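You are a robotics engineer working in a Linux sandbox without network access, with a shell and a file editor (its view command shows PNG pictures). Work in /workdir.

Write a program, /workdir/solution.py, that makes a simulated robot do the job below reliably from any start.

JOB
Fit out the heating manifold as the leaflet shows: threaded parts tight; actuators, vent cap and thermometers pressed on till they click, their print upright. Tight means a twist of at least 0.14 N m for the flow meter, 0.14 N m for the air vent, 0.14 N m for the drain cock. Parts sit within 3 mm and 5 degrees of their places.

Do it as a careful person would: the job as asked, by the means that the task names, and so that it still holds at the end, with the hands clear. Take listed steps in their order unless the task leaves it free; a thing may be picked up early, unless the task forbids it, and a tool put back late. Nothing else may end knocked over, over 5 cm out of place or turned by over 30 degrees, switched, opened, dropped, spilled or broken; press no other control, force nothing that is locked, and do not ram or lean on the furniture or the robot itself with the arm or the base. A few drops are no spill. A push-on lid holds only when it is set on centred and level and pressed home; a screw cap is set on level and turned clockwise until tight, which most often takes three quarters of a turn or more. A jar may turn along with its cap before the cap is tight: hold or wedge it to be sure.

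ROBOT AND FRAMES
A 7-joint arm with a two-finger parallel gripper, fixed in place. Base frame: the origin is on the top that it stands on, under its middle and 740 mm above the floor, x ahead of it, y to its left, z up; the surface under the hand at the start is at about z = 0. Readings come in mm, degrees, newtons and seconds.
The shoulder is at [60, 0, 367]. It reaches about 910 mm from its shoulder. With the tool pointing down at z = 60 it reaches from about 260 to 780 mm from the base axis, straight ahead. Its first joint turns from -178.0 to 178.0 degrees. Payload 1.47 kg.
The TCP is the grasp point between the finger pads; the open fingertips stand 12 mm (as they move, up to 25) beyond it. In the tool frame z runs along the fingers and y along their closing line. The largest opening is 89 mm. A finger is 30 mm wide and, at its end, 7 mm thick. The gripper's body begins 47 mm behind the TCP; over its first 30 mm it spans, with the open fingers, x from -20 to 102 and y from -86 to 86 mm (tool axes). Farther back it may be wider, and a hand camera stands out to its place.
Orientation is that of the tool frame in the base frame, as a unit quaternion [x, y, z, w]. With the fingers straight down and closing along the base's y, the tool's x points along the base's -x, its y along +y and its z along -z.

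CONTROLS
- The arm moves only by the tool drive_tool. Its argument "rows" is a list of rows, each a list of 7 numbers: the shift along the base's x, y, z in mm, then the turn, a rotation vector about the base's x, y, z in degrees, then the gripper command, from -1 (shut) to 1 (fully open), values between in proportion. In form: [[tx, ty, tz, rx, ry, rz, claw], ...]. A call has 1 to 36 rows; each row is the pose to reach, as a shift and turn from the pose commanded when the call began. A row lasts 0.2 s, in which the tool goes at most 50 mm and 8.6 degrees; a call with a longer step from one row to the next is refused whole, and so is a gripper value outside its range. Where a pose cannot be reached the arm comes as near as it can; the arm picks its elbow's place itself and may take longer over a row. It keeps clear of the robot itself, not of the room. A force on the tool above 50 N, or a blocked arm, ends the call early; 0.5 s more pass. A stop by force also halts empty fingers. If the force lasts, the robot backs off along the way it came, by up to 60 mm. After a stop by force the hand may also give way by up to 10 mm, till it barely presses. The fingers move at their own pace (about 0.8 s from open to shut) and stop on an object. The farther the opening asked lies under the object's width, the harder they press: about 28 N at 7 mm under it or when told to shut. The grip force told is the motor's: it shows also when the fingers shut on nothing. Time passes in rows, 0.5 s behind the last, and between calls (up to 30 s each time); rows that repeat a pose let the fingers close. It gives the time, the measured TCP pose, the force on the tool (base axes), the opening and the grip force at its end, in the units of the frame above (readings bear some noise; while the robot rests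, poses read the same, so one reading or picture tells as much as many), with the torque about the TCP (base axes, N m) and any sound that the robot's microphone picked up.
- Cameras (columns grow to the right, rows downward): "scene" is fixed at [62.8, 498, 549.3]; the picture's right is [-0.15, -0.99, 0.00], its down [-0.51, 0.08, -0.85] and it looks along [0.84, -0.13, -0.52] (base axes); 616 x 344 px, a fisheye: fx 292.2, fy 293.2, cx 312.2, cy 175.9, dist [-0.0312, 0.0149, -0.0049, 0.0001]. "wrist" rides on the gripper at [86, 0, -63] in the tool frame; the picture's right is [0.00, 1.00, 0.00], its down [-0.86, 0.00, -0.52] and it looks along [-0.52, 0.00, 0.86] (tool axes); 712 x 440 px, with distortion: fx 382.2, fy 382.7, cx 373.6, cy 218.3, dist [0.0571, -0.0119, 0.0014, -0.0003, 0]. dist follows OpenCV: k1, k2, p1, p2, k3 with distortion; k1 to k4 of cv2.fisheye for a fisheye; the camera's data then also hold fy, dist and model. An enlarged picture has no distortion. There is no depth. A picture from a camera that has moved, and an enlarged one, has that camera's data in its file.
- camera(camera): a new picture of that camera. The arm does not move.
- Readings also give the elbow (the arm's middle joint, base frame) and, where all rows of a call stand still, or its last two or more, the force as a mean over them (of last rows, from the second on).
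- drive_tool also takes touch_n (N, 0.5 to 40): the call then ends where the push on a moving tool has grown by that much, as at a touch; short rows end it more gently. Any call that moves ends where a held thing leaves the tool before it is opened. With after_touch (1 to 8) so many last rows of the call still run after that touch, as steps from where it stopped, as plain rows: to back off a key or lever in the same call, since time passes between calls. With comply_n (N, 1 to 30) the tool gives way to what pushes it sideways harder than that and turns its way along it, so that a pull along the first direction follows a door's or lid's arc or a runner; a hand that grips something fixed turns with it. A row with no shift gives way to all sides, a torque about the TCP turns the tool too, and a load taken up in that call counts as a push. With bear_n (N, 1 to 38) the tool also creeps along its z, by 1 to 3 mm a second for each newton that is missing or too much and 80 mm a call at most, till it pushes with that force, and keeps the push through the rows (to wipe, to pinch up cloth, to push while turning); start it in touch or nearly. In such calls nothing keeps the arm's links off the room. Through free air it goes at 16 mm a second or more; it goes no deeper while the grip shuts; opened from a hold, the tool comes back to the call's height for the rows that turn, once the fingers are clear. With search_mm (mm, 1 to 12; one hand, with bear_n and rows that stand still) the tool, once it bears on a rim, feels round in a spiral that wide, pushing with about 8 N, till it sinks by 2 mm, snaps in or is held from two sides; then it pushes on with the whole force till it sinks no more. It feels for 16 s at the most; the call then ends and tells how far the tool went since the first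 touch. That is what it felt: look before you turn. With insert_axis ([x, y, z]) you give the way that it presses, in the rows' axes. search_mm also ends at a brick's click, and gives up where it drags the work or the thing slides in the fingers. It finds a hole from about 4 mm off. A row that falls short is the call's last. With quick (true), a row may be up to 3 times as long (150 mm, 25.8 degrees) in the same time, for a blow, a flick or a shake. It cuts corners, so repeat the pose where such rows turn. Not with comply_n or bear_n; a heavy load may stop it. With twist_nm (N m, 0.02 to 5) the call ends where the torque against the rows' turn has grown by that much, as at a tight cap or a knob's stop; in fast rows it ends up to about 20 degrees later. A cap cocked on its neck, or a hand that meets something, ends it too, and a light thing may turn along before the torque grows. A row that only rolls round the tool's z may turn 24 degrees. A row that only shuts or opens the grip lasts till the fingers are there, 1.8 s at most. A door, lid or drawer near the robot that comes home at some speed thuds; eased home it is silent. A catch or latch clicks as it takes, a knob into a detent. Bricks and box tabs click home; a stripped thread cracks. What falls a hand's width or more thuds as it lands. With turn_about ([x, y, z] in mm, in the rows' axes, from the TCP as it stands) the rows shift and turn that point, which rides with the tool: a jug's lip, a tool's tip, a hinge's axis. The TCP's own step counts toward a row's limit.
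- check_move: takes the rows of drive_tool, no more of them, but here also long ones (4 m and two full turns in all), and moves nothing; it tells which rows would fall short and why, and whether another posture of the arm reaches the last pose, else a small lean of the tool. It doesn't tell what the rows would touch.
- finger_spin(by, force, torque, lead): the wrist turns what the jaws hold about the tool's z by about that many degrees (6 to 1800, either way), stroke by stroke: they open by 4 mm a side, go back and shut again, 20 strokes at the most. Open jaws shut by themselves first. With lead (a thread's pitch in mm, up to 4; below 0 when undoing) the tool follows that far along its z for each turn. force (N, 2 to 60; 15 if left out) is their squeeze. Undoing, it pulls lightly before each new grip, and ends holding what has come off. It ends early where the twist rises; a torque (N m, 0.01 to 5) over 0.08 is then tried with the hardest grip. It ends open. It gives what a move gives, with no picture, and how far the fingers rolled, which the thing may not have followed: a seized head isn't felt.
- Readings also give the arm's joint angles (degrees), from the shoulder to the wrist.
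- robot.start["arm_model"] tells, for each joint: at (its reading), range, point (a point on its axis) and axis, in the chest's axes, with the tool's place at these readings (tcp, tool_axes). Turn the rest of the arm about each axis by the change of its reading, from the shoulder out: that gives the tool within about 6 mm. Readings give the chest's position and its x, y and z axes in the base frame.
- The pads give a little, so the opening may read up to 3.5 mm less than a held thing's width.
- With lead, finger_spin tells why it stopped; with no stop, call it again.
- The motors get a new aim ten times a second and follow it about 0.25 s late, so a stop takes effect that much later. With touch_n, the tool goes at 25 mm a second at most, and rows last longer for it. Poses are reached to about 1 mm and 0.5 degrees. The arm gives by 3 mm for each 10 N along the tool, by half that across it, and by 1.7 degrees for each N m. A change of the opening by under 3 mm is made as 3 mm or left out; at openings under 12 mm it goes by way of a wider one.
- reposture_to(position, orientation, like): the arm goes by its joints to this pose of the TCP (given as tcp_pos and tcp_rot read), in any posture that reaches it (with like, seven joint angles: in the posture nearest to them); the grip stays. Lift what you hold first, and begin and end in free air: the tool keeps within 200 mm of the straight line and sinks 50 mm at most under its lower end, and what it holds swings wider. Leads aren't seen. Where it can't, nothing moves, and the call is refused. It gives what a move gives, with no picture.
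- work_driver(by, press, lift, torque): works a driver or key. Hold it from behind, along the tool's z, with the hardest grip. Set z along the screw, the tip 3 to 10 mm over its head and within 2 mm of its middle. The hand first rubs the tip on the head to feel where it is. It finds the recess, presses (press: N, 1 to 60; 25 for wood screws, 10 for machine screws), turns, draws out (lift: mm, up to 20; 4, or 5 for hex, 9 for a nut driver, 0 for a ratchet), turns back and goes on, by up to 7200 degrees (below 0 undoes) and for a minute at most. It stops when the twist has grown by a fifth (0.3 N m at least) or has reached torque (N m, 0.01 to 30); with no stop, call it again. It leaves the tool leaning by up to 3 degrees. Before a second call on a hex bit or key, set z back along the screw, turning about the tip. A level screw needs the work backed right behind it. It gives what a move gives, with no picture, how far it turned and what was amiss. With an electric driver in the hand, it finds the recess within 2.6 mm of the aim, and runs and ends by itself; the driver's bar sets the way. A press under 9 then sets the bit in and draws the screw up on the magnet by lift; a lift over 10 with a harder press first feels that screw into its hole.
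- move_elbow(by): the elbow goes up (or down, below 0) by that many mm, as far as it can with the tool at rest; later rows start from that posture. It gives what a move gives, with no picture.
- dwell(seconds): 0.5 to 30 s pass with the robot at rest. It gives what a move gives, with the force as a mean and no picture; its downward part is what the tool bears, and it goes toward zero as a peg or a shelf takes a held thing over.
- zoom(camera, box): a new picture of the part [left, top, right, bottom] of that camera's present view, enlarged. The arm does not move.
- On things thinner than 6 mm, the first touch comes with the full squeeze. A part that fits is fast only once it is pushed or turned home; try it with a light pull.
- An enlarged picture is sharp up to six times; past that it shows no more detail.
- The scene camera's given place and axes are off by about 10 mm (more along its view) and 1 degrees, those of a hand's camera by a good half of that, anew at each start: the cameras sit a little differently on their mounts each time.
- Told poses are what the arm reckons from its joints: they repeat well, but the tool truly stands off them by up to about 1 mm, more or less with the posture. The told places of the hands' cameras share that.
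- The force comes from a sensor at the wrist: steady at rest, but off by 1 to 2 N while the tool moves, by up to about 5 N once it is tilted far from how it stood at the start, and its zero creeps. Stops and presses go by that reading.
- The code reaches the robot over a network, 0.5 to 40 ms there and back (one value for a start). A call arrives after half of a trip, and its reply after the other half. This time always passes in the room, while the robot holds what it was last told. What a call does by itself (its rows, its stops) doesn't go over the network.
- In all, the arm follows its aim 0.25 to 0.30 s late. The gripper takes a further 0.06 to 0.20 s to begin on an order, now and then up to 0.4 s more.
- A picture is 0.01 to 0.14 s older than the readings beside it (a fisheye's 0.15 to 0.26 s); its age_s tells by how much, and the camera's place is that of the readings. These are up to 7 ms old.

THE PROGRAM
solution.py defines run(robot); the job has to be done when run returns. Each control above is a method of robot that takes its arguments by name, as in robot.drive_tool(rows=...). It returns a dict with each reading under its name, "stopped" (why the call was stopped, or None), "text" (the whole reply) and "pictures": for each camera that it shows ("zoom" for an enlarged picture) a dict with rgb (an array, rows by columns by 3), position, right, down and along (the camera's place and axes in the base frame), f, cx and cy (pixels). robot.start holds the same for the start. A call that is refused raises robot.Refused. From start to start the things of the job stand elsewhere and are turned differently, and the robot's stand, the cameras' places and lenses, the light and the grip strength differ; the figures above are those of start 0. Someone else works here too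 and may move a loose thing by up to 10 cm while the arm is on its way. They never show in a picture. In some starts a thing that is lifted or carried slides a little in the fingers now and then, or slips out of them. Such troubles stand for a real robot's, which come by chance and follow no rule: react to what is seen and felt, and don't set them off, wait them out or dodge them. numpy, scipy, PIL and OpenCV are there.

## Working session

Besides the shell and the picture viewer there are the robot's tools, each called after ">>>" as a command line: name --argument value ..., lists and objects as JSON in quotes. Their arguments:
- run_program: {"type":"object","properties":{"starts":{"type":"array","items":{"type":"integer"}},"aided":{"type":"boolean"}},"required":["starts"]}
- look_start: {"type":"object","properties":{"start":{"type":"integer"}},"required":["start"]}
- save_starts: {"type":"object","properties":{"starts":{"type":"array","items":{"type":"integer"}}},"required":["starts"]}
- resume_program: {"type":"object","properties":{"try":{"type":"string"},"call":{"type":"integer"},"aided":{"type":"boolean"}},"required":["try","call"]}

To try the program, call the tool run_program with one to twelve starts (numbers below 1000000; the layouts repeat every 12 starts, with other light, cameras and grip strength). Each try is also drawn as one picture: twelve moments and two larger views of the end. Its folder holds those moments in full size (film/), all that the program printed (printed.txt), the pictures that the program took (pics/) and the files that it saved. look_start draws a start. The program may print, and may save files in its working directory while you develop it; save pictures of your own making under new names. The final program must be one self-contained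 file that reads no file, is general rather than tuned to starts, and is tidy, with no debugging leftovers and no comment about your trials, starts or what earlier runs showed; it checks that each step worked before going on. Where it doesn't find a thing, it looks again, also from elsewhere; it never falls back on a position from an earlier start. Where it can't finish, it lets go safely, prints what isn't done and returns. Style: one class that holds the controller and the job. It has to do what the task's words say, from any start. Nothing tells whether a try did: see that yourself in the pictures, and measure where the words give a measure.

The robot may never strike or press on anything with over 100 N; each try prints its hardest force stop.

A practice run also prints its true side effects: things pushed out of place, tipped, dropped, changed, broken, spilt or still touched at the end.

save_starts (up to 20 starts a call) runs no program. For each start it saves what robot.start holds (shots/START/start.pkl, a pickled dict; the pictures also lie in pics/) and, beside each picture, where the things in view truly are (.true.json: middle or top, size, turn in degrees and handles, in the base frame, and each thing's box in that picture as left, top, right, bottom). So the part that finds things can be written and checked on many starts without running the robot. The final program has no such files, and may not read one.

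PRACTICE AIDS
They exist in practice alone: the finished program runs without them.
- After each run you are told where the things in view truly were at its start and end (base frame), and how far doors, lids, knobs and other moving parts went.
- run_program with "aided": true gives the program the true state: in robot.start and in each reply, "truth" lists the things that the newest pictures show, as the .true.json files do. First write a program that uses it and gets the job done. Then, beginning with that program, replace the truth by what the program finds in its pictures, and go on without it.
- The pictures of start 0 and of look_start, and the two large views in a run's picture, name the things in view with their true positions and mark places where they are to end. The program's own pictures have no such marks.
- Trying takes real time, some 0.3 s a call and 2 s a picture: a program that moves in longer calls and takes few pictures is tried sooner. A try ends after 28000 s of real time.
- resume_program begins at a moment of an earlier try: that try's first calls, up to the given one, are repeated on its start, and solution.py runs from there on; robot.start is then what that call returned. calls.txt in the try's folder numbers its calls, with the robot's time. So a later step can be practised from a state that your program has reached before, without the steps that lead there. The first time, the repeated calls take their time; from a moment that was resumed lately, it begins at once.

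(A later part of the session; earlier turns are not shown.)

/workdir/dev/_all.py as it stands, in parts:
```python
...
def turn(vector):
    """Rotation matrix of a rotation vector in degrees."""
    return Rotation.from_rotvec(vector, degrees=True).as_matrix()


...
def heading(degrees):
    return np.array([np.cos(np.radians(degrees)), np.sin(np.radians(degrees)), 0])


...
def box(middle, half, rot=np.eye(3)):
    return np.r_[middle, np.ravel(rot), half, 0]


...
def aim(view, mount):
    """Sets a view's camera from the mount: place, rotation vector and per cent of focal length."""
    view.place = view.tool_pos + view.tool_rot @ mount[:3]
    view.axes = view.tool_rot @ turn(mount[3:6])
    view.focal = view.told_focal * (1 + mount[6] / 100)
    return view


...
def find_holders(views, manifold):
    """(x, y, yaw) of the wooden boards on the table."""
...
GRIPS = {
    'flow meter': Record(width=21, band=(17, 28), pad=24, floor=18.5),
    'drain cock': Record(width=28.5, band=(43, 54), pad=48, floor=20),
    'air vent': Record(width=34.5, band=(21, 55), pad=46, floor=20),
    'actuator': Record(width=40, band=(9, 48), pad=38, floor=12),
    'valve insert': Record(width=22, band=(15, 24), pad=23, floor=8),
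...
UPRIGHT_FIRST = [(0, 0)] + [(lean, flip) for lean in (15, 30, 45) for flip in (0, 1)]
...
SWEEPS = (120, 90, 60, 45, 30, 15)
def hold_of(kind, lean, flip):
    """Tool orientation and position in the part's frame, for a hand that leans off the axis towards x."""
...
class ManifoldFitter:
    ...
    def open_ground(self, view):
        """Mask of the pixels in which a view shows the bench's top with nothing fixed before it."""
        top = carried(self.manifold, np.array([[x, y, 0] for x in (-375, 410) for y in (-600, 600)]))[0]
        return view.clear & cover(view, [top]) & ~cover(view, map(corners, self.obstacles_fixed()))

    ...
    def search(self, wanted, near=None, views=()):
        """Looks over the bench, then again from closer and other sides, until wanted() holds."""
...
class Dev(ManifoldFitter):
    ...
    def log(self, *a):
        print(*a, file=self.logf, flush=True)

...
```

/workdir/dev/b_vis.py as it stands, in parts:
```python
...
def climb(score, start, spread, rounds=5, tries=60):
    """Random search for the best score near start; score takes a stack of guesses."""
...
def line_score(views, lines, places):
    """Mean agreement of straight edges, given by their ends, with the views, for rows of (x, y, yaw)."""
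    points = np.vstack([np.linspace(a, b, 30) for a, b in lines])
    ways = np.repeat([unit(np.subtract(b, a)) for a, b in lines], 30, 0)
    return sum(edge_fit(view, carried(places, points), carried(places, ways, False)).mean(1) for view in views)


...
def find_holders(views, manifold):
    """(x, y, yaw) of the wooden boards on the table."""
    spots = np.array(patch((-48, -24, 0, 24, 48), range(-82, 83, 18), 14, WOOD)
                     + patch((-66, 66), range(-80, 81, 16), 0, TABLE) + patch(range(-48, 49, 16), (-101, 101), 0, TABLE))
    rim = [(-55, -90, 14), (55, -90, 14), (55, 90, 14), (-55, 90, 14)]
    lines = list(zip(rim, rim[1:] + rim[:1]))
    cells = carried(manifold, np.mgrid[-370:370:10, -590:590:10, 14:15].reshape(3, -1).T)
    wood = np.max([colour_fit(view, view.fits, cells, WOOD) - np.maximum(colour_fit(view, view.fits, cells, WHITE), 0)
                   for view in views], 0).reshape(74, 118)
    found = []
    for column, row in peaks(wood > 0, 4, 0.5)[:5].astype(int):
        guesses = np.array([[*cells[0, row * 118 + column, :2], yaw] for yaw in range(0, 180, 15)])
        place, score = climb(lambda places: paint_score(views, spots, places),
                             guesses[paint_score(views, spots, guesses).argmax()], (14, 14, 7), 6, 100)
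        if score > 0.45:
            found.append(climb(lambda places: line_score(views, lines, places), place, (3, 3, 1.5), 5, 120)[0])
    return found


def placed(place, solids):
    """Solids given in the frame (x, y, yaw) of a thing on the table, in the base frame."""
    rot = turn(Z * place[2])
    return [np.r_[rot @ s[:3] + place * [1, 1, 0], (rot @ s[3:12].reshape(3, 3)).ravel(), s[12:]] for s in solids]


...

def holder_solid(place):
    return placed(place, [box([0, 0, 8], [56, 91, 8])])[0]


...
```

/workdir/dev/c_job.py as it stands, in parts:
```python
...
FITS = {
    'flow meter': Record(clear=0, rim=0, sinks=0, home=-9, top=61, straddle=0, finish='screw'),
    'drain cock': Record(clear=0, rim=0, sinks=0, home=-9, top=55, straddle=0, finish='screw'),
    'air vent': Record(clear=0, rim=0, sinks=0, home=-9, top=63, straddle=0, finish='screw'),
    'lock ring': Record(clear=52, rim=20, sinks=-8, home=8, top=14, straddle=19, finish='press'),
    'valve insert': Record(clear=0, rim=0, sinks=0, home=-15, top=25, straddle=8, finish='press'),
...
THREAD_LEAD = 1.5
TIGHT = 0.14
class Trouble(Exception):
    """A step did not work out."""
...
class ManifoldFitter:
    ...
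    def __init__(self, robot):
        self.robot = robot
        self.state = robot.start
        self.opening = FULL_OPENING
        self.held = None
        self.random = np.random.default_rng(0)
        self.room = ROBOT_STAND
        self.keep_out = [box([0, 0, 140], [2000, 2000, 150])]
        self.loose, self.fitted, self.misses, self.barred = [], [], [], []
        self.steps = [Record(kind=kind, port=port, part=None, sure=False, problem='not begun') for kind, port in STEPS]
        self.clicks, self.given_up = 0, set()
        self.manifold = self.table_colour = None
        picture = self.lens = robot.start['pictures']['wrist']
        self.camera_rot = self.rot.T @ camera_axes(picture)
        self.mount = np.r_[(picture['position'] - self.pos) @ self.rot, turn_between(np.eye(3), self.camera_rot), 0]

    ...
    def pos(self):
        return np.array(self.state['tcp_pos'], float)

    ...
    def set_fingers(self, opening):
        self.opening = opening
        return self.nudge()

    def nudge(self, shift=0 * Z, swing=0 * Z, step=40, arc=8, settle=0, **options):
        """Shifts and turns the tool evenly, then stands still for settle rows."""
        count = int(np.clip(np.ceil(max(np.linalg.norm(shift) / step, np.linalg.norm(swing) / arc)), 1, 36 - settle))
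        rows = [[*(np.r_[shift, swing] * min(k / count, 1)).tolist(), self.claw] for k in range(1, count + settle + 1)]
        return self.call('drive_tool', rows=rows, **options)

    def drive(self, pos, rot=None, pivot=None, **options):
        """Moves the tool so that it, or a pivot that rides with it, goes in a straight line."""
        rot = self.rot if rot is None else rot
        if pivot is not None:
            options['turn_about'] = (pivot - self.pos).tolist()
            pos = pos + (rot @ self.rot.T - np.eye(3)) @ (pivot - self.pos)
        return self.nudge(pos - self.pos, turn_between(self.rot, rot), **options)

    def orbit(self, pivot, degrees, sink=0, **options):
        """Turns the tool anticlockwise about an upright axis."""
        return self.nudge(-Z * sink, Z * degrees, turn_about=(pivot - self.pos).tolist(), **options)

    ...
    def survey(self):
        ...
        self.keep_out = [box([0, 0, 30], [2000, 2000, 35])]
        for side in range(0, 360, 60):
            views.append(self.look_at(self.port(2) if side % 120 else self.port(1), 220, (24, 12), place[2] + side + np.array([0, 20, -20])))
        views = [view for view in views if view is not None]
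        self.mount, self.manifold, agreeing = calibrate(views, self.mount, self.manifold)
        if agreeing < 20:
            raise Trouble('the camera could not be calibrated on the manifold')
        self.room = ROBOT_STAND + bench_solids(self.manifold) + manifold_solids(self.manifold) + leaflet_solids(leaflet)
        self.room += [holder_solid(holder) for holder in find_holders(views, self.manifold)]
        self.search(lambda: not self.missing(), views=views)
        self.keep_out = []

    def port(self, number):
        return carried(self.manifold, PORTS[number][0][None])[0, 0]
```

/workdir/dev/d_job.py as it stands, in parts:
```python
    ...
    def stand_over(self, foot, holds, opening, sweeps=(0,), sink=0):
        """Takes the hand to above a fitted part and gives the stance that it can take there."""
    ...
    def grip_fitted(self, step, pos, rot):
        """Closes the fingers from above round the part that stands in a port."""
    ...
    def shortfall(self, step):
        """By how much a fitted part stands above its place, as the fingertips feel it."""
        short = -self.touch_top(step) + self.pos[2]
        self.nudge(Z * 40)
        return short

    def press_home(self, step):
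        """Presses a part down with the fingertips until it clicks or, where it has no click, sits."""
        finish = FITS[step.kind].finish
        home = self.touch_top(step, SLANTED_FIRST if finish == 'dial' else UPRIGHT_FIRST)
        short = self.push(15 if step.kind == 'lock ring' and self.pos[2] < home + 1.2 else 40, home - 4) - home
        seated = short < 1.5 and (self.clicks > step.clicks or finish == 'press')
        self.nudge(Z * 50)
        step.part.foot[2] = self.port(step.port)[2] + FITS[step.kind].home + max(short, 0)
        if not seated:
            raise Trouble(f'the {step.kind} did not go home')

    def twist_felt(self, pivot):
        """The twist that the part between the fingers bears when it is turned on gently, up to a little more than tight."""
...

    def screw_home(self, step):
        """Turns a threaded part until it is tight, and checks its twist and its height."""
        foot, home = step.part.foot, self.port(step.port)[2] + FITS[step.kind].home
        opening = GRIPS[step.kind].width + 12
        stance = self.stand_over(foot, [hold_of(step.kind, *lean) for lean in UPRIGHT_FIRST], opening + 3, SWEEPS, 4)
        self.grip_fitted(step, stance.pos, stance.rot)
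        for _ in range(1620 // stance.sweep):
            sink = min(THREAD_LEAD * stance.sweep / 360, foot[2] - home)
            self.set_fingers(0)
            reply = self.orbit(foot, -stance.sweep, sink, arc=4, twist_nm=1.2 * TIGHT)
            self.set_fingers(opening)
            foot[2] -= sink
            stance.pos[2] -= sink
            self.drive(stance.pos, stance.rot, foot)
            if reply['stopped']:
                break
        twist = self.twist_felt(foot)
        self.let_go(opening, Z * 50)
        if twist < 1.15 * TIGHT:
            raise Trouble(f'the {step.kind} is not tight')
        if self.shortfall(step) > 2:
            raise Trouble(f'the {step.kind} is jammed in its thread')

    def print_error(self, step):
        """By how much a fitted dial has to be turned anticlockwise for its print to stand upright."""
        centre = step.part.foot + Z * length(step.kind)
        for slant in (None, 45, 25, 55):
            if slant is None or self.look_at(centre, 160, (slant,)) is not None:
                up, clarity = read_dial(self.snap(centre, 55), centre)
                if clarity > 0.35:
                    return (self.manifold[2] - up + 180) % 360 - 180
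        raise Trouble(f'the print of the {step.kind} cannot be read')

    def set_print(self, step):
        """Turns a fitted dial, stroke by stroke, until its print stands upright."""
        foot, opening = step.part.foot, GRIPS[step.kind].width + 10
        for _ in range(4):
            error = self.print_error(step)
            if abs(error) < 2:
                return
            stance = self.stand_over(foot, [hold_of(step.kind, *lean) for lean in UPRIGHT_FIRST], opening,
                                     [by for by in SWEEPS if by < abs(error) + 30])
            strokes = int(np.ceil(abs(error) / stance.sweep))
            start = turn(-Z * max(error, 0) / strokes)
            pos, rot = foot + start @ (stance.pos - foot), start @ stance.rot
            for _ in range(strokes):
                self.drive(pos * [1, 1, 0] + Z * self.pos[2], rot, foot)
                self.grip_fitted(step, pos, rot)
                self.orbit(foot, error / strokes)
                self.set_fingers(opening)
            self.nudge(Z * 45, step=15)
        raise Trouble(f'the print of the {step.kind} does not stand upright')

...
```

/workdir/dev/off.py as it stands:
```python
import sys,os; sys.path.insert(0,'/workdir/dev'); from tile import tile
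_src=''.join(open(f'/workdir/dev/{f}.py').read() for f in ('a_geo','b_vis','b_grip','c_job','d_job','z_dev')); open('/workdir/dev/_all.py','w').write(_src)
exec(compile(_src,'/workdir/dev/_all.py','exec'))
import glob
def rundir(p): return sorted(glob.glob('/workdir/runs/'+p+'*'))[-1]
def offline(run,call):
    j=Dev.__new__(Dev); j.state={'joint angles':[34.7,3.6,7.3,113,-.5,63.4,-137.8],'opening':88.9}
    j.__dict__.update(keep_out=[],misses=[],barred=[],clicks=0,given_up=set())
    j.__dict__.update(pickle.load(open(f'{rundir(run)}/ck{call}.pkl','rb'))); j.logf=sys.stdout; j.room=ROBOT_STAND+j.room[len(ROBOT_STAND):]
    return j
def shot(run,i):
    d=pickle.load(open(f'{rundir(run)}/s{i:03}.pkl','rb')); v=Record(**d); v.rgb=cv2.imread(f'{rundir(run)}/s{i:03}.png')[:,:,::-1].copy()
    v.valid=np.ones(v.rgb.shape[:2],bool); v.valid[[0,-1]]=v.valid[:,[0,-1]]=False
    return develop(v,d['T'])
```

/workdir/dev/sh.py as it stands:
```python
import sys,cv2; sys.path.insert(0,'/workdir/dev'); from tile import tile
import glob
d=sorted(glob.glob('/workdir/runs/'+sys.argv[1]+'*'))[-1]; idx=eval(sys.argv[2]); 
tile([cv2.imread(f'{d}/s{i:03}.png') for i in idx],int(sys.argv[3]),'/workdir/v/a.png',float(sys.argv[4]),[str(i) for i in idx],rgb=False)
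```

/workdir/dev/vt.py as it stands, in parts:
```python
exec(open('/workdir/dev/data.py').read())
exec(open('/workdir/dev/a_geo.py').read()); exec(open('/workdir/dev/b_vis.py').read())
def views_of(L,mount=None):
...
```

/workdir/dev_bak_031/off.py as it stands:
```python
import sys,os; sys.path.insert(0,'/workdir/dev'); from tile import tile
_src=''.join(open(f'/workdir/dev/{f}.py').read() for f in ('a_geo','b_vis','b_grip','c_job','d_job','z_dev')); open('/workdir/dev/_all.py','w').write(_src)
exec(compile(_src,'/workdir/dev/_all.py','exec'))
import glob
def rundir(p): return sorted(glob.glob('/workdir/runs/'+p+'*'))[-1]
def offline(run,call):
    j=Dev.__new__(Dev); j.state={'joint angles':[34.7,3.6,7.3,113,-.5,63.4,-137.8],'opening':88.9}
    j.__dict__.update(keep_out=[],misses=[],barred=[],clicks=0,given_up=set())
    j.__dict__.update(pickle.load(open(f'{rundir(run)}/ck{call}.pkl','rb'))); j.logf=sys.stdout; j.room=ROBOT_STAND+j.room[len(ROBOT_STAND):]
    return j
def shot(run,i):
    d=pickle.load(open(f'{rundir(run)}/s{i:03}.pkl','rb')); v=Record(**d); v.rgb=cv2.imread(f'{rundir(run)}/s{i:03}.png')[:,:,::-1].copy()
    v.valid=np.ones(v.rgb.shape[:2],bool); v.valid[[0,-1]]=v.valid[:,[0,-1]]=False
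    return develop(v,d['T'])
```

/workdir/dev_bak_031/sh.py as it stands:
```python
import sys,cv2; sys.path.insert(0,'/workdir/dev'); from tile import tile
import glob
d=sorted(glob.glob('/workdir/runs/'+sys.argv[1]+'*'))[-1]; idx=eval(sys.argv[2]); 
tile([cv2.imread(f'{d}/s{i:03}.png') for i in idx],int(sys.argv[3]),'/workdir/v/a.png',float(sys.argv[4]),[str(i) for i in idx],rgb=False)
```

```bash
cd /workdir; ./lg 035_start8 478 530 | cut -c1-150; echo ...; ./lg 035_start8 676 690 | cut -c1-150; echo ...; ./lg 035_start8 788 846 | cut -c1-150 | awk 'NR<8 || NR>45'
```

```text
478 t=863 drive {n: 4 [39.6 -10.6 28.7 0 0 0 -0.1]} p [222.6 16.4 152.8] F [-1.2 -0.1 -0.6] w 38.7
479 t=864 drive {n: 1 [0 0 0 0 0 0 -0]} p [222.6 16.4 152.8] F [-1.1 -0.2 -0.7] w 43.5
480 t=866 repos [ 6 -10 3 145 19 82 -5] p [262.2 110.9 242.6] F [-1.1 -0.2 -0.9] w 43.5
481 t=868 repos [ 20 0 18 143 45 59 13] p [248.5 307.2 207.7] F [-0.9 -0.1 -0.6] w 43.5
482 t=869 repos [ 24 0 22 140 91 15 26] p [407. 351.9 245. ] F [-0.5 0 -0.7] w 43.5
483 t=871 repos [ 28 0 26 138 139 -30 38] p [365.4 215.3 230.3] F [0 0.1 -0.9] w 43.5
484 t=873 repos [-37 4 75 111 160 -48 -6] p [443.3 199.9 353.3] F [-0.2 0.2 -1.3] w 43.5
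485 t=875 repos [ -3 35 44 140 154 -65 22] p [177.8 39.5 169.6] F [-0.9 0 -0.9] w 43.5
487 t=879 drive {touch_n: 5 n: 10 [-1 -0.1 -45.2 0 0.1 0 -0]} p [175.8 38.9 124.8] F [-0.8 0 -0.8] w 43.5
488 t=880 drive {n: 1 [0 0 0 0 0 0 -1]} p [175.9 39. 124.8] F [-0.6 0.3 2.3] w 28.8
489 t=881 drive {n: 1 [0 0 0 0 0 0 -1]} p [175.9 39. 124.8] F [-0.7 0.1 2.4] w 28.8
490 t=886 drive {twist_nm: 0.168 n: 15 [0 0 -0.2 0 0 -60 -1]} p [179.4 27.5 124.4] F [-2.4 -3.9 -0.8] w 28.8
491 t=888 drive {n: 1 [0 0 0 0 0 0 -0.1]} p [179.4 27.5 124.4] F [-0.9 -0.2 -0.6] w 40.8
492 t=890 drive {n: 8 [0.1 0.8 -0.3 0 -0.2 59.8 -0.1]} p [176.3 40.5 124.1] F [-1 -0.2 -0.8] w 40.8
493 t=891 drive {n: 1 [0 0 0 0 0 0 -1]} p [177. 39.8 124. ] F [1.3 -1.9 -0.5] w 28.8
494 t=897 drive {twist_nm: 0.168 n: 15 [0 0 -0.2 0 0 -60 -1]} p [181.1 28. 123.7] F [-0.9 -1.5 -0.7] w 28.8 stopped in row 15: the torque grew by the 
495 t=898 drive {n: 1 [0 0 0 0 0 0 -0.1]} p [181.1 28. 123.7] F [-0.8 -0.2 -0.7] w 40.8
496 t=900 drive {n: 8 [-1.5 -0.6 0.3 0 0.4 56.2 -0.1]} p [176.6 39.6 123.5] F [-0.7 -0.1 -0.7] w 40.8
497 t=901 drive {n: 1 [0 0 0 0 0 0 -1]} p [176.9 39.4 123.6] F [0.6 -1.3 -0.4] w 28.8
498 t=902 drive {n: 1 [0 0 0 0 0 -1 -1]} p [177.1 39.2 123.6] F [-0.6 -0.5 -0.6] w 28.8
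499 t=902 drive {n: 1 [0 0 0 0 0 -1 -1]} p [177.2 39.2 123.4] F [-0.9 -0.3 -0.6] w 28.8
500 t=903 drive {n: 1 [0 0 0 0 0 -1 -1]} p [177.4 39.1 123.4] F [-0.8 -0.3 -0.9] w 28.8
501 t=904 drive {n: 1 [0 0 0 0 0 -1 -1]} p [177.5 38.9 123.4] F [-0.8 -0.7 -0.6] w 28.8
502 t=905 drive {n: 1 [0 0 0 0 0 -1 -1]} p [177.7 38.7 123.4] F [-0.8 -0.5 -0.6] w 28.8
503 t=905 drive {n: 1 [0 0 0 0 0 -1 -1]} p [177.8 38.5 123.4] F [-0.9 -0.5 -0.5] w 28.8
504 t=906 drive {n: 1 [0 0 0 0 0 -1 -1]} p [178. 38.3 123.4] F [-0.9 -0.5 -0.6] w 28.8
505 t=907 drive {n: 1 [0 0 0 0 0 -1 -1]} p [178.1 38.1 123.4] F [-0.7 -0.6 -0.4] w 28.8
506 t=908 drive {n: 1 [0 0 0 0 0 -1 -1]} p [178.3 37.9 123.6] F [-0.7 -0.4 -0.9] w 28.8
507 t=908 drive {n: 1 [0 0 0 0 0 -1 -1]} p [178.4 37.8 123.6] F [-0.9 -0.3 -0.6] w 28.8
508 t=909 drive {n: 1 [0 0 0 0 0 -1 -1]} p [178.6 37.6 123.6] F [-0.7 -0.6 -0.7] w 28.8
509 t=910 drive {n: 1 [0 0 0 0 0 -1 -1]} p [178.7 37.4 123.5] F [-1.2 -0.5 -0.5] w 28.8
510 t=911 drive {n: 1 [0 0 0 0 0 -1 -1]} p [178.6 37.3 123.5] F [-1.1 -0.4 -0.3] w 28.8
511 t=911 drive {n: 1 [0 0 0 0 0 -1 -1]} p [178.7 37.1 123.5] F [-0.7 -0.7 -0.5] w 28.8
512 t=912 drive {n: 1 [0 0 0 0 0 0.5 -1]} p [178.7 37.2 123.5] F [-0.9 -0.3 -0.5] w 28.8
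513 t=913 drive {n: 1 [0 0 0 0 0 0 -0.1]} p [178.6 37.2 123.5] F [-0.8 -0.3 -0.7] w 40.5
514 t=914 drive {n: 4 [0 0 50 0 0 0 -0.1]} p [178.1 37.2 174. ] F [-0.9 -0.4 -1] w 40.5
TROUBLE the drain cock is not tight
RECOVER
515 t=916 dwell {seconds: 1} p [178.3 37.2 173.7] F [-0.7 -0.5 -0.9] w 40.5
CHECK 515 drain cock 5
516 t=917 drive {n: 1 [0 0 0 0 0 0 -1]} p [178.2 37.2 173.7] F [-1 -0.4 -0.8] w 0.0
517 t=919 repos [-27 20 26 131 138 -62 26] p [ 302.4 -155.2 211.8] F [-0.9 -0.3 -0.9] w 0.0
518 t=920 repos [-41 3 8 124 119 -58 26] p [ 248.1 -384. 375.5] F [-0.4 -0.3 -1] w 0.0
519 t=922 repos [-34 -6 12 136 90 -13 12] p [ 479.1 -310.8 361.9] F [0.1 0.1 -0.9] w 0.0
520 t=924 repos [ 8 -9 28 143 57 -6 21] p [527.8 233.8 352.4] F [0.5 0.4 -0.8] w 0.0
521 t=926 repos [ 54 -11 40 149 29 2 27] p [ 68.8 494.6 302.4] F [-0.6 -0.3 -0.9] w 0.0
522 t=928 repos [ 34 -23 21 160 15 38 13] p [250.3 261.3 214.1] F [-0.3 -0.5 -0.7] w 0.0
523 t=930 repos [ 14 -35 2 171 1 74 0] p [167.4 31.6 193.1] F [-0.6 -0.5 -0.7] w 0.0
525 t=933 drive {touch_n: 3 n: 15 [0.2 -0.8 -56.5 -0.2 0.1 0.2 -1]} p [167.4 31.3 147.8] F [-0.7 -0.5 0.5] w 0.0 stopped in row 14: touch;
526 t=934 drive {n: 1 [0 0 40 0 0 0 -1]} p [168.2 30.2 187.9] F [-0.6 -0.2 -0.9] w 0.0
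527 t=936 drive {n: 1 [0 0 0 0 0 0 -0]} p [168.2 30.2 187.8] F [-0.9 -0.5 -0.7] w 43.2
528 t=938 repos [ 14 -7 2 159 0 73 0] p [179.4 33.7 169.1] F [-0.9 -0.5 -0.7] w 43.2
530 t=940 drive {touch_n: 5 n: 9 [0.5 0.4 -45 0.2 0.1 -0.1 -0]} p [179.7 34.1 123.9] F [-0.7 -0.4 -0.7] w 43.5
...
676 t=1182 drive {n: 1 [0 0 0 0 0 0 -1]} p [180. 34. 119.5] F [6 -42.1 5.4] w 28.5
677 t=1184 drive {twist_nm: 0.168 n: 8 [0 0 -0.1 0 0 -30 -1]} p [179.6 27.8 119.3] F [-3.4 -44 3.2] w 27.9
678 t=1186 drive {n: 1 [0 0 0 0 0 0 -0.1]} p [179.4 27.5 119.3] F [-0.8 -0.2 -0.9] w 40.5
679 t=1188 drive {n: 4 [0.3 0.9 0.2 0.3 -0.2 30.1 -0.1]} p [177.8 41.1 118.6] F [-1.1 -15.1 -0.1] w 42.9
680 t=1189 drive {n: 1 [0 0 0 0 0 0 -1]} p [180.4 34.4 119.6] F [6.6 -45.6 3.3] w 27.9
681 t=1191 drive {twist_nm: 0.168 n: 8 [0 0 -0.1 0 0 -30 -1]} p [180. 27.8 119.5] F [-3.9 -44 4] w 27.9
682 t=1193 drive {n: 1 [0 0 0 0 0 0 -0.1]} p [179.9 27.5 119.4] F [-1.3 -0.1 -0.6] w 40.5
683 t=1194 drive {n: 4 [-0.2 0.5 0 0 -0.1 29.8 -0.1]} p [178.1 41.1 118.8] F [-0.3 -16.4 -0.4] w 43.2
684 t=1196 drive {n: 1 [0 0 0 0 0 0 -1]} p [180.6 33.9 119.2] F [-0.8 -3.4 -0.4] w 28.5 stopped in row 1: the force on the tool passed its limit at 51
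685 t=1198 drive {twist_nm: 0.168 n: 8 [0 0 -0.1 0 0 -30 -1]} p [181.1 27.3 119.1] F [0 -5.3 -0.5] w 28.5
686 t=1199 drive {n: 1 [0 0 0 0 0 0 -0.1]} p [181.1 27.2 119.1] F [-1.1 -0.2 -0.8] w 40.5
687 t=1201 drive {n: 4 [-1 0 0.1 0 -0.4 30.5 -0.1]} p [179.8 34.6 119.2] F [-1.2 -0.4 -0.7] w 40.5
688 t=1202 drive {n: 1 [0 0 0 0 0 0 -1]} p [179.9 33.9 119.2] F [-0.1 -4.4 -0.4] w 28.8
689 t=1205 drive {twist_nm: 0.168 n: 8 [0 0 -0.1 0 0 -30 -1]} p [180.3 27.5 119.1] F [0.2 -5.6 -0.7] w 28.8
690 t=1206 drive {n: 1 [0 0 0 0 0 0 -0.1]} p [180.2 27.4 119.1] F [-1.1 0 -0.9] w 40.5
...
789 t=1346 drive {touch_n: 5 n: 10 [0 0 -45.5 -0.1 -0.2 0.1 0.1]} p [264.1 30.7 127.1] F [-0.7 -0.2 -0.6] w 49.5
790 t=1348 drive {n: 1 [0 0 0 0 0 0 -1]} p [264.1 30.6 127.2] F [-0.7 -0.4 -0.3] w 34.5
791 t=1348 drive {n: 1 [0 0 0 0 0 0 -1]} p [264.1 30.6 127.2] F [-0.8 -0.5 -0.3] w 34.5
792 t=1355 drive {twist_nm: 0.168 n: 30 [0 0 -0.5 0 0 -120 -1]} p [263.8 29.9 126.6] F [-1.8 -10.6 -0.6] w 34.5
793 t=1357 drive {n: 1 [0 0 0 0 0 0 0]} p [263.8 29.9 126.6] F [-0.6 -0.1 -0.5] w 46.5
794 t=1360 drive {n: 16 [-2.4 -0.1 -0.1 0.9 0.4 120.3 0]} p [265. 33.1 126.2] F [-0.9 -0.2 -0.5] w 46.5
795 t=1362 drive {n: 1 [0 0 0 0 0 0 -1]} p [265.6 31.2 126.3] F [3.1 -8.5 2] w 34.8
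834 t=1494 drive {n: 15 [-0.7 0.2 -0.2 -0.2 -0.3 119.7 0]} p [263. 37.1 120.1] F [-0.3 -7.6 -0.7] w 47.7
835 t=1495 drive {n: 1 [0 0 0 0 0 0 -1]} p [265.4 30.9 121.4] F [7 -23.7 4.8] w 34.5
836 t=1501 drive {twist_nm: 0.168 n: 30 [0 0 0 0 0 -120 -1]} p [263.7 30.9 120.7] F [9.5 -26.2 -3.6] w 33.9
837 t=1503 drive {n: 1 [0 0 0 0 0 0 0]} p [263.8 30.8 120.7] F [-1.1 -0.5 -0.8] w 46.5
838 t=1507 drive {n: 15 [-0.6 0 0.8 -0.3 0.1 119.8 0]} p [262.1 37. 120.5] F [0.6 -9.3 -0.2] w 48.0
839 t=1508 drive {n: 1 [0 0 0 0 0 0 -1]} p [263.7 30.6 122. ] F [7.4 -25.1 1.7] w 34.5
840 t=1515 drive {twist_nm: 0.168 n: 30 [0 0 0 0 0 -120 -1]} p [264.6 33.6 121.3] F [8.8 -26.2 -0.7] w 33.9
841 t=1517 drive {n: 1 [0 0 0 0 0 0 0]} p [264.8 33.6 121.3] F [-0.8 -0.5 -0.9] w 46.5
842 t=1520 drive {n: 15 [1.8 0.9 0.2 0.4 0.1 120 0]} p [261.2 36.5 120.9] F [-0.7 -8 -0.7] w 47.7
843 t=1522 drive {n: 1 [0 0 0 0 0 0 -1]} p [262.8 30.6 122.3] F [5.9 -23.8 1.4] w 34.8
844 t=1523 drive {n: 1 [0 0 0 0 0 -1 -1]} p [262.8 30.6 122.3] F [5.3 -23.4 1.9] w 34.8
845 t=1524 drive {n: 1 [0 0 0 0 0 -1 -1]} p [262.8 30.6 122.4] F [3.1 -21.7 3] w 34.8
846 t=1524 drive {n: 1 [0 0 0 0 0 -1 -1]} p [262.8 30.7 122.3] F [6.2 -25.3 2.5] w 34.8
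```

```bash
cd /workdir; export OMP_NUM_THREADS=1; python3 dev/sh.py 035_start9 "list(range(1,13))" 3 0.6
```

```text
(no output)
```

View /workdir/v/a.png

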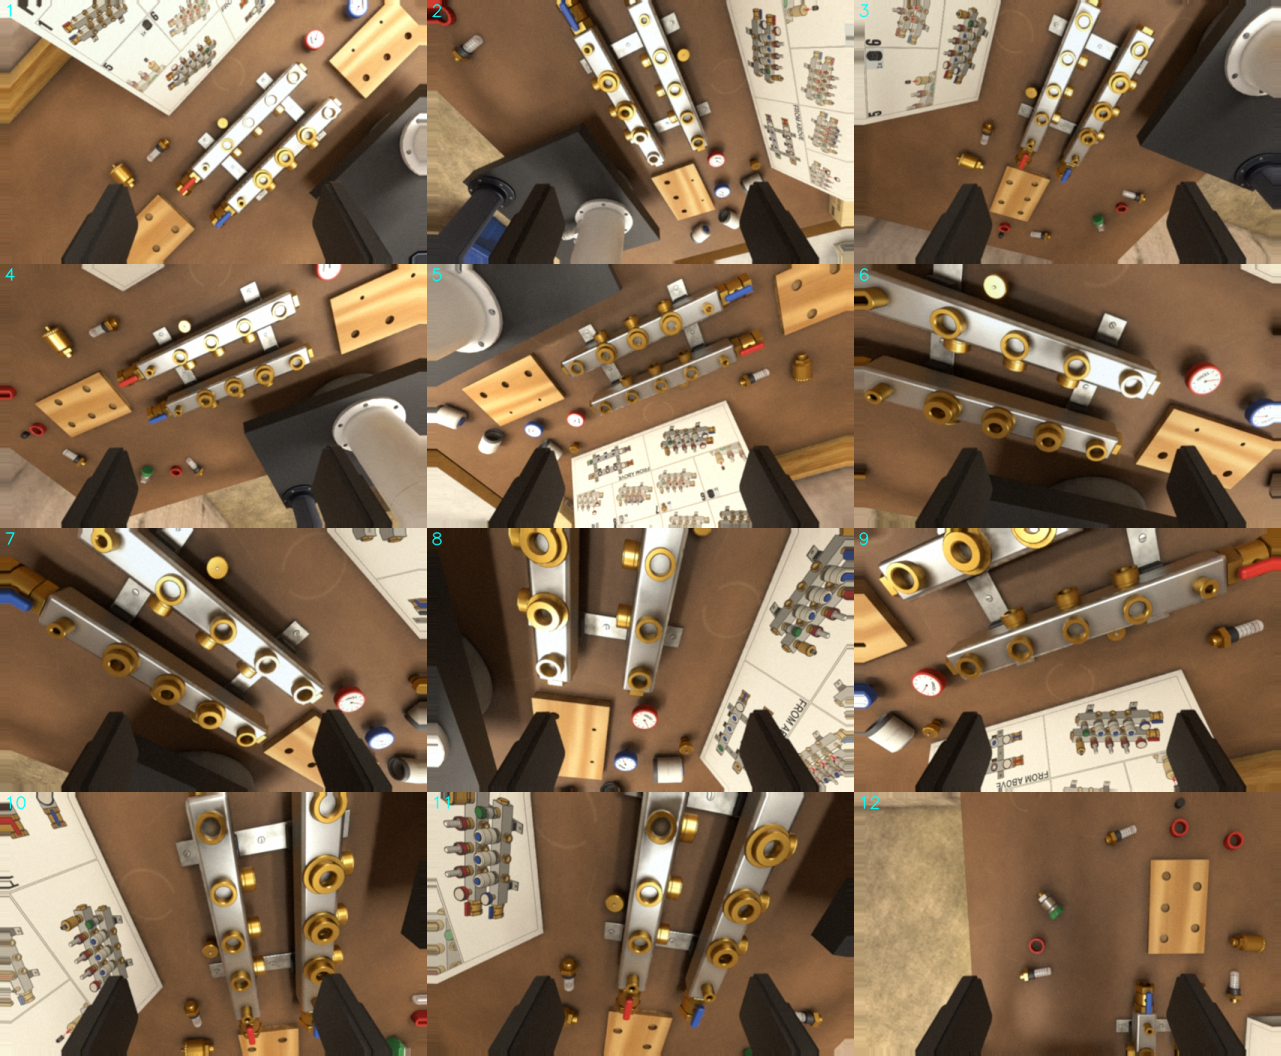

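```bash
cd /workdir; export OMP_NUM_THREADS=1
cat > dev/t.py <<'E'
exec(open('/workdir/dev/off.py').read())
import re,copy
for d in sorted(glob.glob('/workdir/runs/03[1-5]_*')):
    run=os.path.basename(d)
    m=re.search(r'CHECK (\d+) make_room',open(d+'/log.txt').read())
    if not m: continue
    j=offline(run,int(m[1]))
    n=sum(1 for s in j.room if abs(s[12]-56)<.1 and abs(s[13]-91)<.1)
    old=j.room[len(j.room)-n:]; j.room=j.room[:len(j.room)-n]
    V=[shot(run,i) for i in range(1,12)]
    for v in V: aim(v,j.mount); v.fits=v.fits*j.open_ground(v)
    H=find_holders(V,j.manifold)
    loc=lambda p: ((np.r_[p[:2]-j.manifold[:2],0])@turn(Z*j.manifold[2]))[:2].round()
    print(run,[loc(s) for s in old],'->',[(loc(h),round((h[2]-j.manifold[2]+90)%180-90)) for h in H])
E
python3 dev/t.py
```

```text
031_start0 [array([ -40., -302.]), array([ 20., 333.])] -> []
031_start3 [array([ -41., -303.]), array([ 20., 334.])] -> []
032_start10 [array([ -40., -323.]), array([ 20., 334.])] -> []
032_start6 [array([ -41., -303.]), array([ 20., 334.])] -> []
032_start8 [array([ -40., -301.]), array([ 20., 335.])] -> []
035_start4 [array([ -41., -302.]), array([ 20., 335.])] -> []
035_start7 [array([ -40., -302.]), array([ 20., 334.])] -> []
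035_start8 [array([ -41., -301.]), array([ 20., 335.])] -> []
035_start9 [array([  56., -504.]), array([ -41., -302.]), array([ 20., 333.])] -> []
```

```bash
cd /workdir; ./lg 035_start8 952 1013 | cut -c1-120 | awk '{print $1,$2,$(NF-9),$(NF-8),$(NF-7),$(NF-6),$(NF-5),$(NF-4),$(NF-3),$(NF-2)}' | paste - - | head -40
```

```text
952 t=1662 [173. 90.8 109.5] F [-0.1 -1.5 -1.8] w	953 t=1662 p [173. 90.8 109.5] F [-0.7 -1 2.6]
954 t=1663 p [173.2 90.8 108.9] F [-0.4 -0.4 5]	955 t=1664 p [173. 91. 107.7] F [-0.1 -3.7 11]
956 t=1664 p [172.9 90.8 107.7] F [-0.6 -0.8 -3.8]	957 t=1666 [-0.5 -0.8 -0.2] w 21.6 stopped in row
958 t=1667 F [-0.6 -0.4 -0.6] w 21.6 stopped in	959 t=1667 p [172.9 91. 107.7] F [-0.4 -0.4 -4.1]
960 t=1668 p [173.1 90.8 108.7] F [-0.8 -0.4 -0.6]	961 t=1670 [186.1 90.6 157. ] F [-0.7 -0.5 -0.7]
962 t=1671 p [185.1 90.7 156.9] F [-0.8 -0.7 -0.6]	963 t=1673 p [386.1 307.3 319.4] F [0 0 -0.8]
964 t=1675 p [343. 232. 398.5] F [0.2 -0.3 -0.6]	965 t=1677 [167.6 89.9 167. ] F [-0.8 -0.4 -0.7]
967 t=1680 90.8 121.8] F [-0.4 -0.4 -0.6] w 7.2	968 t=1681 p [167.9 91.2 121.7] F [-1.4 -1.2 6]
969 t=1682 p [168.8 92.1 121.3] F [-1.4 -1.1 9.4]	970 t=1682 p [169.6 92.9 120.7] F [-3 0 15.1]
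971 t=1683 p [169.3 93. 120.6] F [-1.3 -2.3 21.1]	972 t=1684 p [169.5 92.9 120.5] F [-2.9 -2.5 25.4]
973 t=1684 p [169.2 92.9 120.4] F [-1.6 -3.2 25.1]	974 t=1685 p [169.1 92.7 120.2] F [-2 -2.5 28.4]
975 t=1686 p [169. 92.3 119.7] F [-2.4 -3.1 31.9]	976 t=1687 p [168.9 92.1 119.5] F [-2.7 -3.4 31.2]
977 t=1688 p [168.8 91.9 119.2] F [-3.1 -3.9 36]	978 t=1688 p [168.7 91.8 119.3] F [-3.3 -3.7 36.2]
979 t=1689 [168.6 91.7 119. ] F [-3.5 -3.8 35.9]	980 t=1690 p [168.5 91.4 118.6] F [-1.8 -4.9 39.4]
981 t=1690 p [167.5 90.8 122.1] F [-0.8 -0.1 -0.6]	982 t=1691 p [168.3 90.8 172.5] F [-0.6 -0.1 -0.7]awk: cmd. line:1: (FILENAME=- FNR=31) fatal: attempt to access field -1
```

```bash
cd /workdir; export OMP_NUM_THREADS=1; cat > dev/t2.py <<'E'
exec(open('/workdir/dev/off.py').read())
j=offline('035_start9',int(__import__('re').search(r'CHECK (\d+) make_room',open(rundir('035_start9')+'/log.txt').read())[1]))
print(len(j.room)); j.room=j.room[:-3]
V=[shot('035_start9',i) for i in range(1,12)]
for v in V: aim(v,j.mount); print(v.T, j.open_ground(v).mean().round(2), np.isfinite(v.fits).all())
print(find_holders(V[1:],j.manifold))
E
python3 dev/t2.py
```

```text
47
None 0.52 False
[139.  99.  67.] 0.4 True
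[139.  99.  67.] 0.41 True
[139.  99.  67.] 0.53 True
[139.  99.  67.] 0.42 True
[128.  92.  63.] 0.52 True
[128.  92.  63.] 0.5 True
[128.  92.  63.] 0.41 True
[128.  92.  63.] 0.48 True
[128.  92.  63.] 0.4 True
[128.  92.  63.] 0.46 True
[array([ 225.9, -103. ,    0.2]), array([284.1, 532.9,   0. ])]
```

```bash
cd /workdir; export OMP_NUM_THREADS=1; python3 - <<'E'
import re
s=open('dev/c_job.py').read()
s=s.replace("""        self.room += [holder_solid(holder) for holder in find_holders(views, self.manifold)]
""","""        bare = [Record(**{**vars(view), 'fits': view.fits * self.open_ground(view)}) for view in views]
        self.holders = [holder_solid(holder, self.manifold) for holder in find_holders(bare, self.manifold)]
        self.room += self.holders
""")
s=s.replace("self.loose, self.fitted, self.misses, self.barred = [], [], [], []","self.holders, self.loose, self.fitted, self.misses, self.barred = [], [], [], [], []")
open('dev/c_job.py','w').write(s)
s=open('dev/b_vis.py').read()
s=s.replace("""def holder_solid(place):
    return placed(place, [box([0, 0, 8], [56, 91, 8])])[0]
""","""def holder_solid(place, manifold):
    \"\"\"The board at the ball valves' end is the thinner one.\"\"\"
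    half = 6 if (place - manifold)[:2] @ heading(manifold[2] + 90)[:2] > 0 else 8
    return placed(place, [box([0, 0, half], [56, 91, half])])[0]
""")
s=s.replace("""            found.append(climb(lambda places: line_score(views, lines, places), place, (3, 3, 1.5), 5, 120)[0])
    return found
""","""            found.append((score, climb(lambda places: line_score(views, lines, places), place, (3, 3, 1.5), 5, 120)[0]))
    return [place for _, place in sorted(found, key=lambda item: -item[0])[:2]]
""").replace('"""(x, y, yaw) of the wooden boards on the table."""','"""(x, y, yaw) of the two wooden boards on the table."""')
open('dev/b_vis.py','w').write(s)
s=open('dev/d_job.py').read()
s=s.replace("else 40, home - 4)","else 45, home - 4)")
old=s[s.index("    def screw_home(self, step):"):s.index("    def print_error(self, step):")]
new='''    def stroke(self, foot, degrees, opening, sink=0, **options):
        """Grips a fitted part, turns it and lets go of it with no side load left; tells whether the turn was stopped."""
        rest = self.force
        self.set_fingers(0)
        stopped = self.orbit(foot, degrees, sink, **options)['stopped']
        load = (self.force - rest) * [1, 1, 0]
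        if np.linalg.norm(load) > 4:
            self.nudge(0.15 * load)
        self.set_fingers(opening)
        return stopped

    def screw_home(self, step):
        """Turns a threaded part until it is tight, and checks its twist and its height."""
        foot, home = step.part.foot, self.port(step.port)[2] + FITS[step.kind].home
        opening, tight = GRIPS[step.kind].width + 12, False
        stance = self.stand_over(foot, [hold_of(step.kind, *lean) for lean in UPRIGHT_FIRST], opening + 3, SWEEPS, 4)
        self.grip_fitted(step, stance.pos, stance.rot)
        for _ in range(1620 // stance.sweep):
            sink = min(THREAD_LEAD * stance.sweep / 360, foot[2] - home)
            stopped = self.stroke(foot, -stance.sweep, opening, sink, arc=4, twist_nm=1.2 * TIGHT)
            foot[2] -= sink
            stance.pos[2] -= sink
            self.drive(stance.pos, stance.rot, foot)
            if stopped:
                tight = self.twist_felt(foot) > 1.15 * TIGHT
                self.set_fingers(opening)
                if tight:
                    break
                self.drive(stance.pos, stance.rot, foot)
        self.nudge(Z * 50, step=15)
        if not tight:
            raise Trouble(f'the {step.kind} is not tight')
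        if self.shortfall(step) > 2:
            raise Trouble(f'the {step.kind} is jammed in its thread')

'''
s=s.replace(old,new)
s=s.replace("""                self.orbit(foot, error / strokes)
                self.set_fingers(opening)
""","""                self.stroke(foot, error / strokes, opening)
""")
open('dev/d_job.py','w').write(s)
E
cat > dev/carry.py <<'E'
import sys,re,glob,numpy as np
H=[];L=[];T=[]
for d in sorted(sum([glob.glob('/workdir/runs/'+p+'*') for p in sys.argv[1:]],[])):
    P=None;out=[]
    for l in open(d+'/log.txt'):
        m=re.search(r"t=(\d+) (\w+) .* p \[([^\]]*)\]",l)
        if m: last=np.array(m[3].split(),float); t=int(m[1])
        if l.startswith('CHECK') and 'set_in' in l: P=[last]; t0=t
        elif m and P is not None:
            if m[2]=='repos': P.append(last); t1=t
            else:
                P=np.array(P); H.append(P[:,2].max()); L.append(np.linalg.norm(np.diff(P,axis=0),axis=1).sum()); T.append(t1-t0); out.append(f'{H[-1]:.0f}/{L[-1]:.0f}'); P=None
    print(d[-11:],' '.join(out))
print(np.percentile(H,[25,50,75,90]),np.percentile(L,[25,50,75,90]),np.percentile(T,[25,50,75,90]))
E
python3 dev/carry.py 035; grep -h "holder" runs/035_start4/../../shots/4/pics/*.true.json | head -3; python3 - <<'E'
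import json,glob
for f in sorted(glob.glob('/workdir/shots/*/pics/*.true.json')+glob.glob('/workdir/shots/*/*.true.json'))[:40]:
    d=json.load(open(f))
    d=d if isinstance(d,list) else d.get('things',d)
    for t in d:
        if 'holder' in t['name']: print(f[15:22],t['name'],t.get('centre'),t.get('size'))
E
```

```text
/035_start4 270/781 202/464 201/236 170/469 222/425 196/199 264/537 265/624 251/752 185/581 185/400 267/861 269/505 214/590 616/2532 188/467 192/335
/035_start7 202/535 240/921 198/492 174/680 202/232 160/397 272/645 262/159 262/910 173/653 185/350 191/614 367/968 279/466 208/308 364/1091 190/601 260/803
/035_start8 268/663 193/217 268/586 162/241 161/419 237/593 230/538 352/967 228/443 493/1519 335/1320 313/1765 327/862 358/668 367/902 189/734 192/286
/035_start9 198/534 266/461 266/602 214/507 216/519 164/402 272/815 354/885 240/730 243/402 187/305 378/1978 277/630 626/1948 184/233 188/403
[191.625 233.7   270.1   359.74 ] [ 415.07771586  583.41031702  786.47945585 1004.86782522] [4.  6.  7.  9.6]
0/pics/ meter holder [651.0, 247.0, 6.0] [180.0, 110.0, 12.0]
0/pics/ meter holder [651.0, 247.0, 6.0] [180.0, 110.0, 12.0]
19/pics meter holder [286.0, 435.0, 6.0] [180.0, 110.0, 12.0]
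19/pics meter holder [286.0, 435.0, 6.0] [180.0, 110.0, 12.0]
```

```bash
cd /workdir; cat dev/e9.py; ls runs/034_start11 | grep -c png; python3 - <<'E'
import pickle,glob
for r in ('033_start4','033_start11','034_start11','034_start0'):
    n=[i for i,f in enumerate(sorted(glob.glob(f'/workdir/runs/{r}/s*.pkl')),1) if pickle.load(open(f,'rb')).get('truth')]
    print(r,len(glob.glob(f'/workdir/runs/{r}/s*.pkl')),n[-3:])
E
```

```text
def drop_on_way(j, step, rng):
    place = j.plan_place(j.held, j.port_target(step))
    way = [j.joints] + (j.route(place.postures[1], 22) or j.route(place.postures[1], 9))
    Q = np.vstack([np.linspace(a, b, 60) for a, b in zip(way, way[1:])]); leg = np.repeat(np.arange(len(way) - 1), 60)
    R, P = link_frames(Q)[3]
    keep = [0]
    for k in range(len(Q)):
        if np.linalg.norm(P[k] - P[keep[-1]]) > 35 or np.linalg.norm(turn_between(R[keep[-1]], R[k])) > 6.5: keep.append(k)
    i = int(rng.random() ** 0.6 * len(keep)); i = max(0, i - 2)
    for q in way[1:leg[keep[i]] + 1] + [Q[keep[i]]]: j.swing_to(q)
    ks = (keep[i + 1:i + 5] + [keep[-1]] * 4)[:4]
    op = 2 * (j.held.width + 8) / FULL_OPENING - 1
    rows = [[*(P[k] - j.pos).tolist(), *turn_between(j.rot, R[k]).tolist(), -1 if n < 1 else op] for n, k in enumerate(ks)]
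    j.call('drive_tool', rows=rows)
    j.held = None; j.opening = GRIPS[step.kind].width + 8
    j.call('dwell', seconds=2)
    return P[ks[1]]


def run(robot):
    j = Dev(robot); j.survey(); rng = np.random.default_rng(int(abs(j.manifold[1])))
    j.set_fingers(88); out = []; seen = []
    j.log('ROOM'); pickle.dump((j.room, j.manifold, j.mount), open('room.pkl', 'wb'))
    for step in j.steps * 2:
        try:
            parts = j.known(step.kind)
            if not parts: continue
            j.loose = [p for p in j.loose]; target = j.port_target(step)
            plans = [(p, j.plan_pick(p, j.pick_options(p, grasps(p, LEANS)), target)) for p in parts]
            plans = [(p, pl) for p, pl in plans if pl]
            if not plans: continue
            j.take(*plans[rng.integers(len(plans))])
            others = [middle(p) for p in j.loose if p.kind == step.kind] + [c for k, c in seen if k == step.kind]
            at = drop_on_way(j, step, rng); j.set_fingers(88); first = j.shots + 1; T = []
            for b in (0, 1, 2):
                if T: break
                v = j.look_at(at * [1, 1, 0] + Z * 75, 360, (0, 18, 35), range(120 * b, 120 * b + 120 + 240 * (b == 0), 30)) or j.snap()
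                T = [t for t in j.last_truth if step.kind in t['name'] and all(np.linalg.norm(np.array(t['centre']) - c) > 8 for c in others)]
            if not T:
                j.log('DROP', step.kind, at, 'LOST'); out.append((step.kind, at, None, first, j.shots)); continue
            t = min(T, key=lambda t: np.linalg.norm(np.array(t['centre']) - at)); c = np.array(t['centre'], float)
            found = j.note_parts(v) is not None and [p for p in j.loose if p.kind == step.kind and np.linalg.norm(middle(p) - c) < 3.5]
            local = turn(-Z * j.manifold[2]) @ (c - j.manifold * [1, 1, 0])
            j.log('DROP', step.kind, at, 'to', c, 'local', local, 'tilt', t['tilt'], 'found', bool(found))
            if not found:
                j.loose = [p for p in j.loose if np.linalg.norm(middle(p) - c) > 25]; seen.append((step.kind, c))
                for b in (0, 120, 240): j.look_at(c + Z * 20, 200, (18, 30, 8, 45), range(b - 30, b + 31, 30))
            out.append((step.kind, at, t, first, j.shots)); pickle.dump(out, open('drops.pkl', 'wb'))
        except (Trouble, robot.Refused) as e:
            j.log('TROUBLE', e); j.held = None; j.set_fingers(88); j.nudge(Z * 50)
77
033_start4 31 [29, 30, 31]
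033_start11 14 [12, 13, 14]
034_start11 76 [48, 49, 50]
034_start0 73 [23, 24, 25]
```

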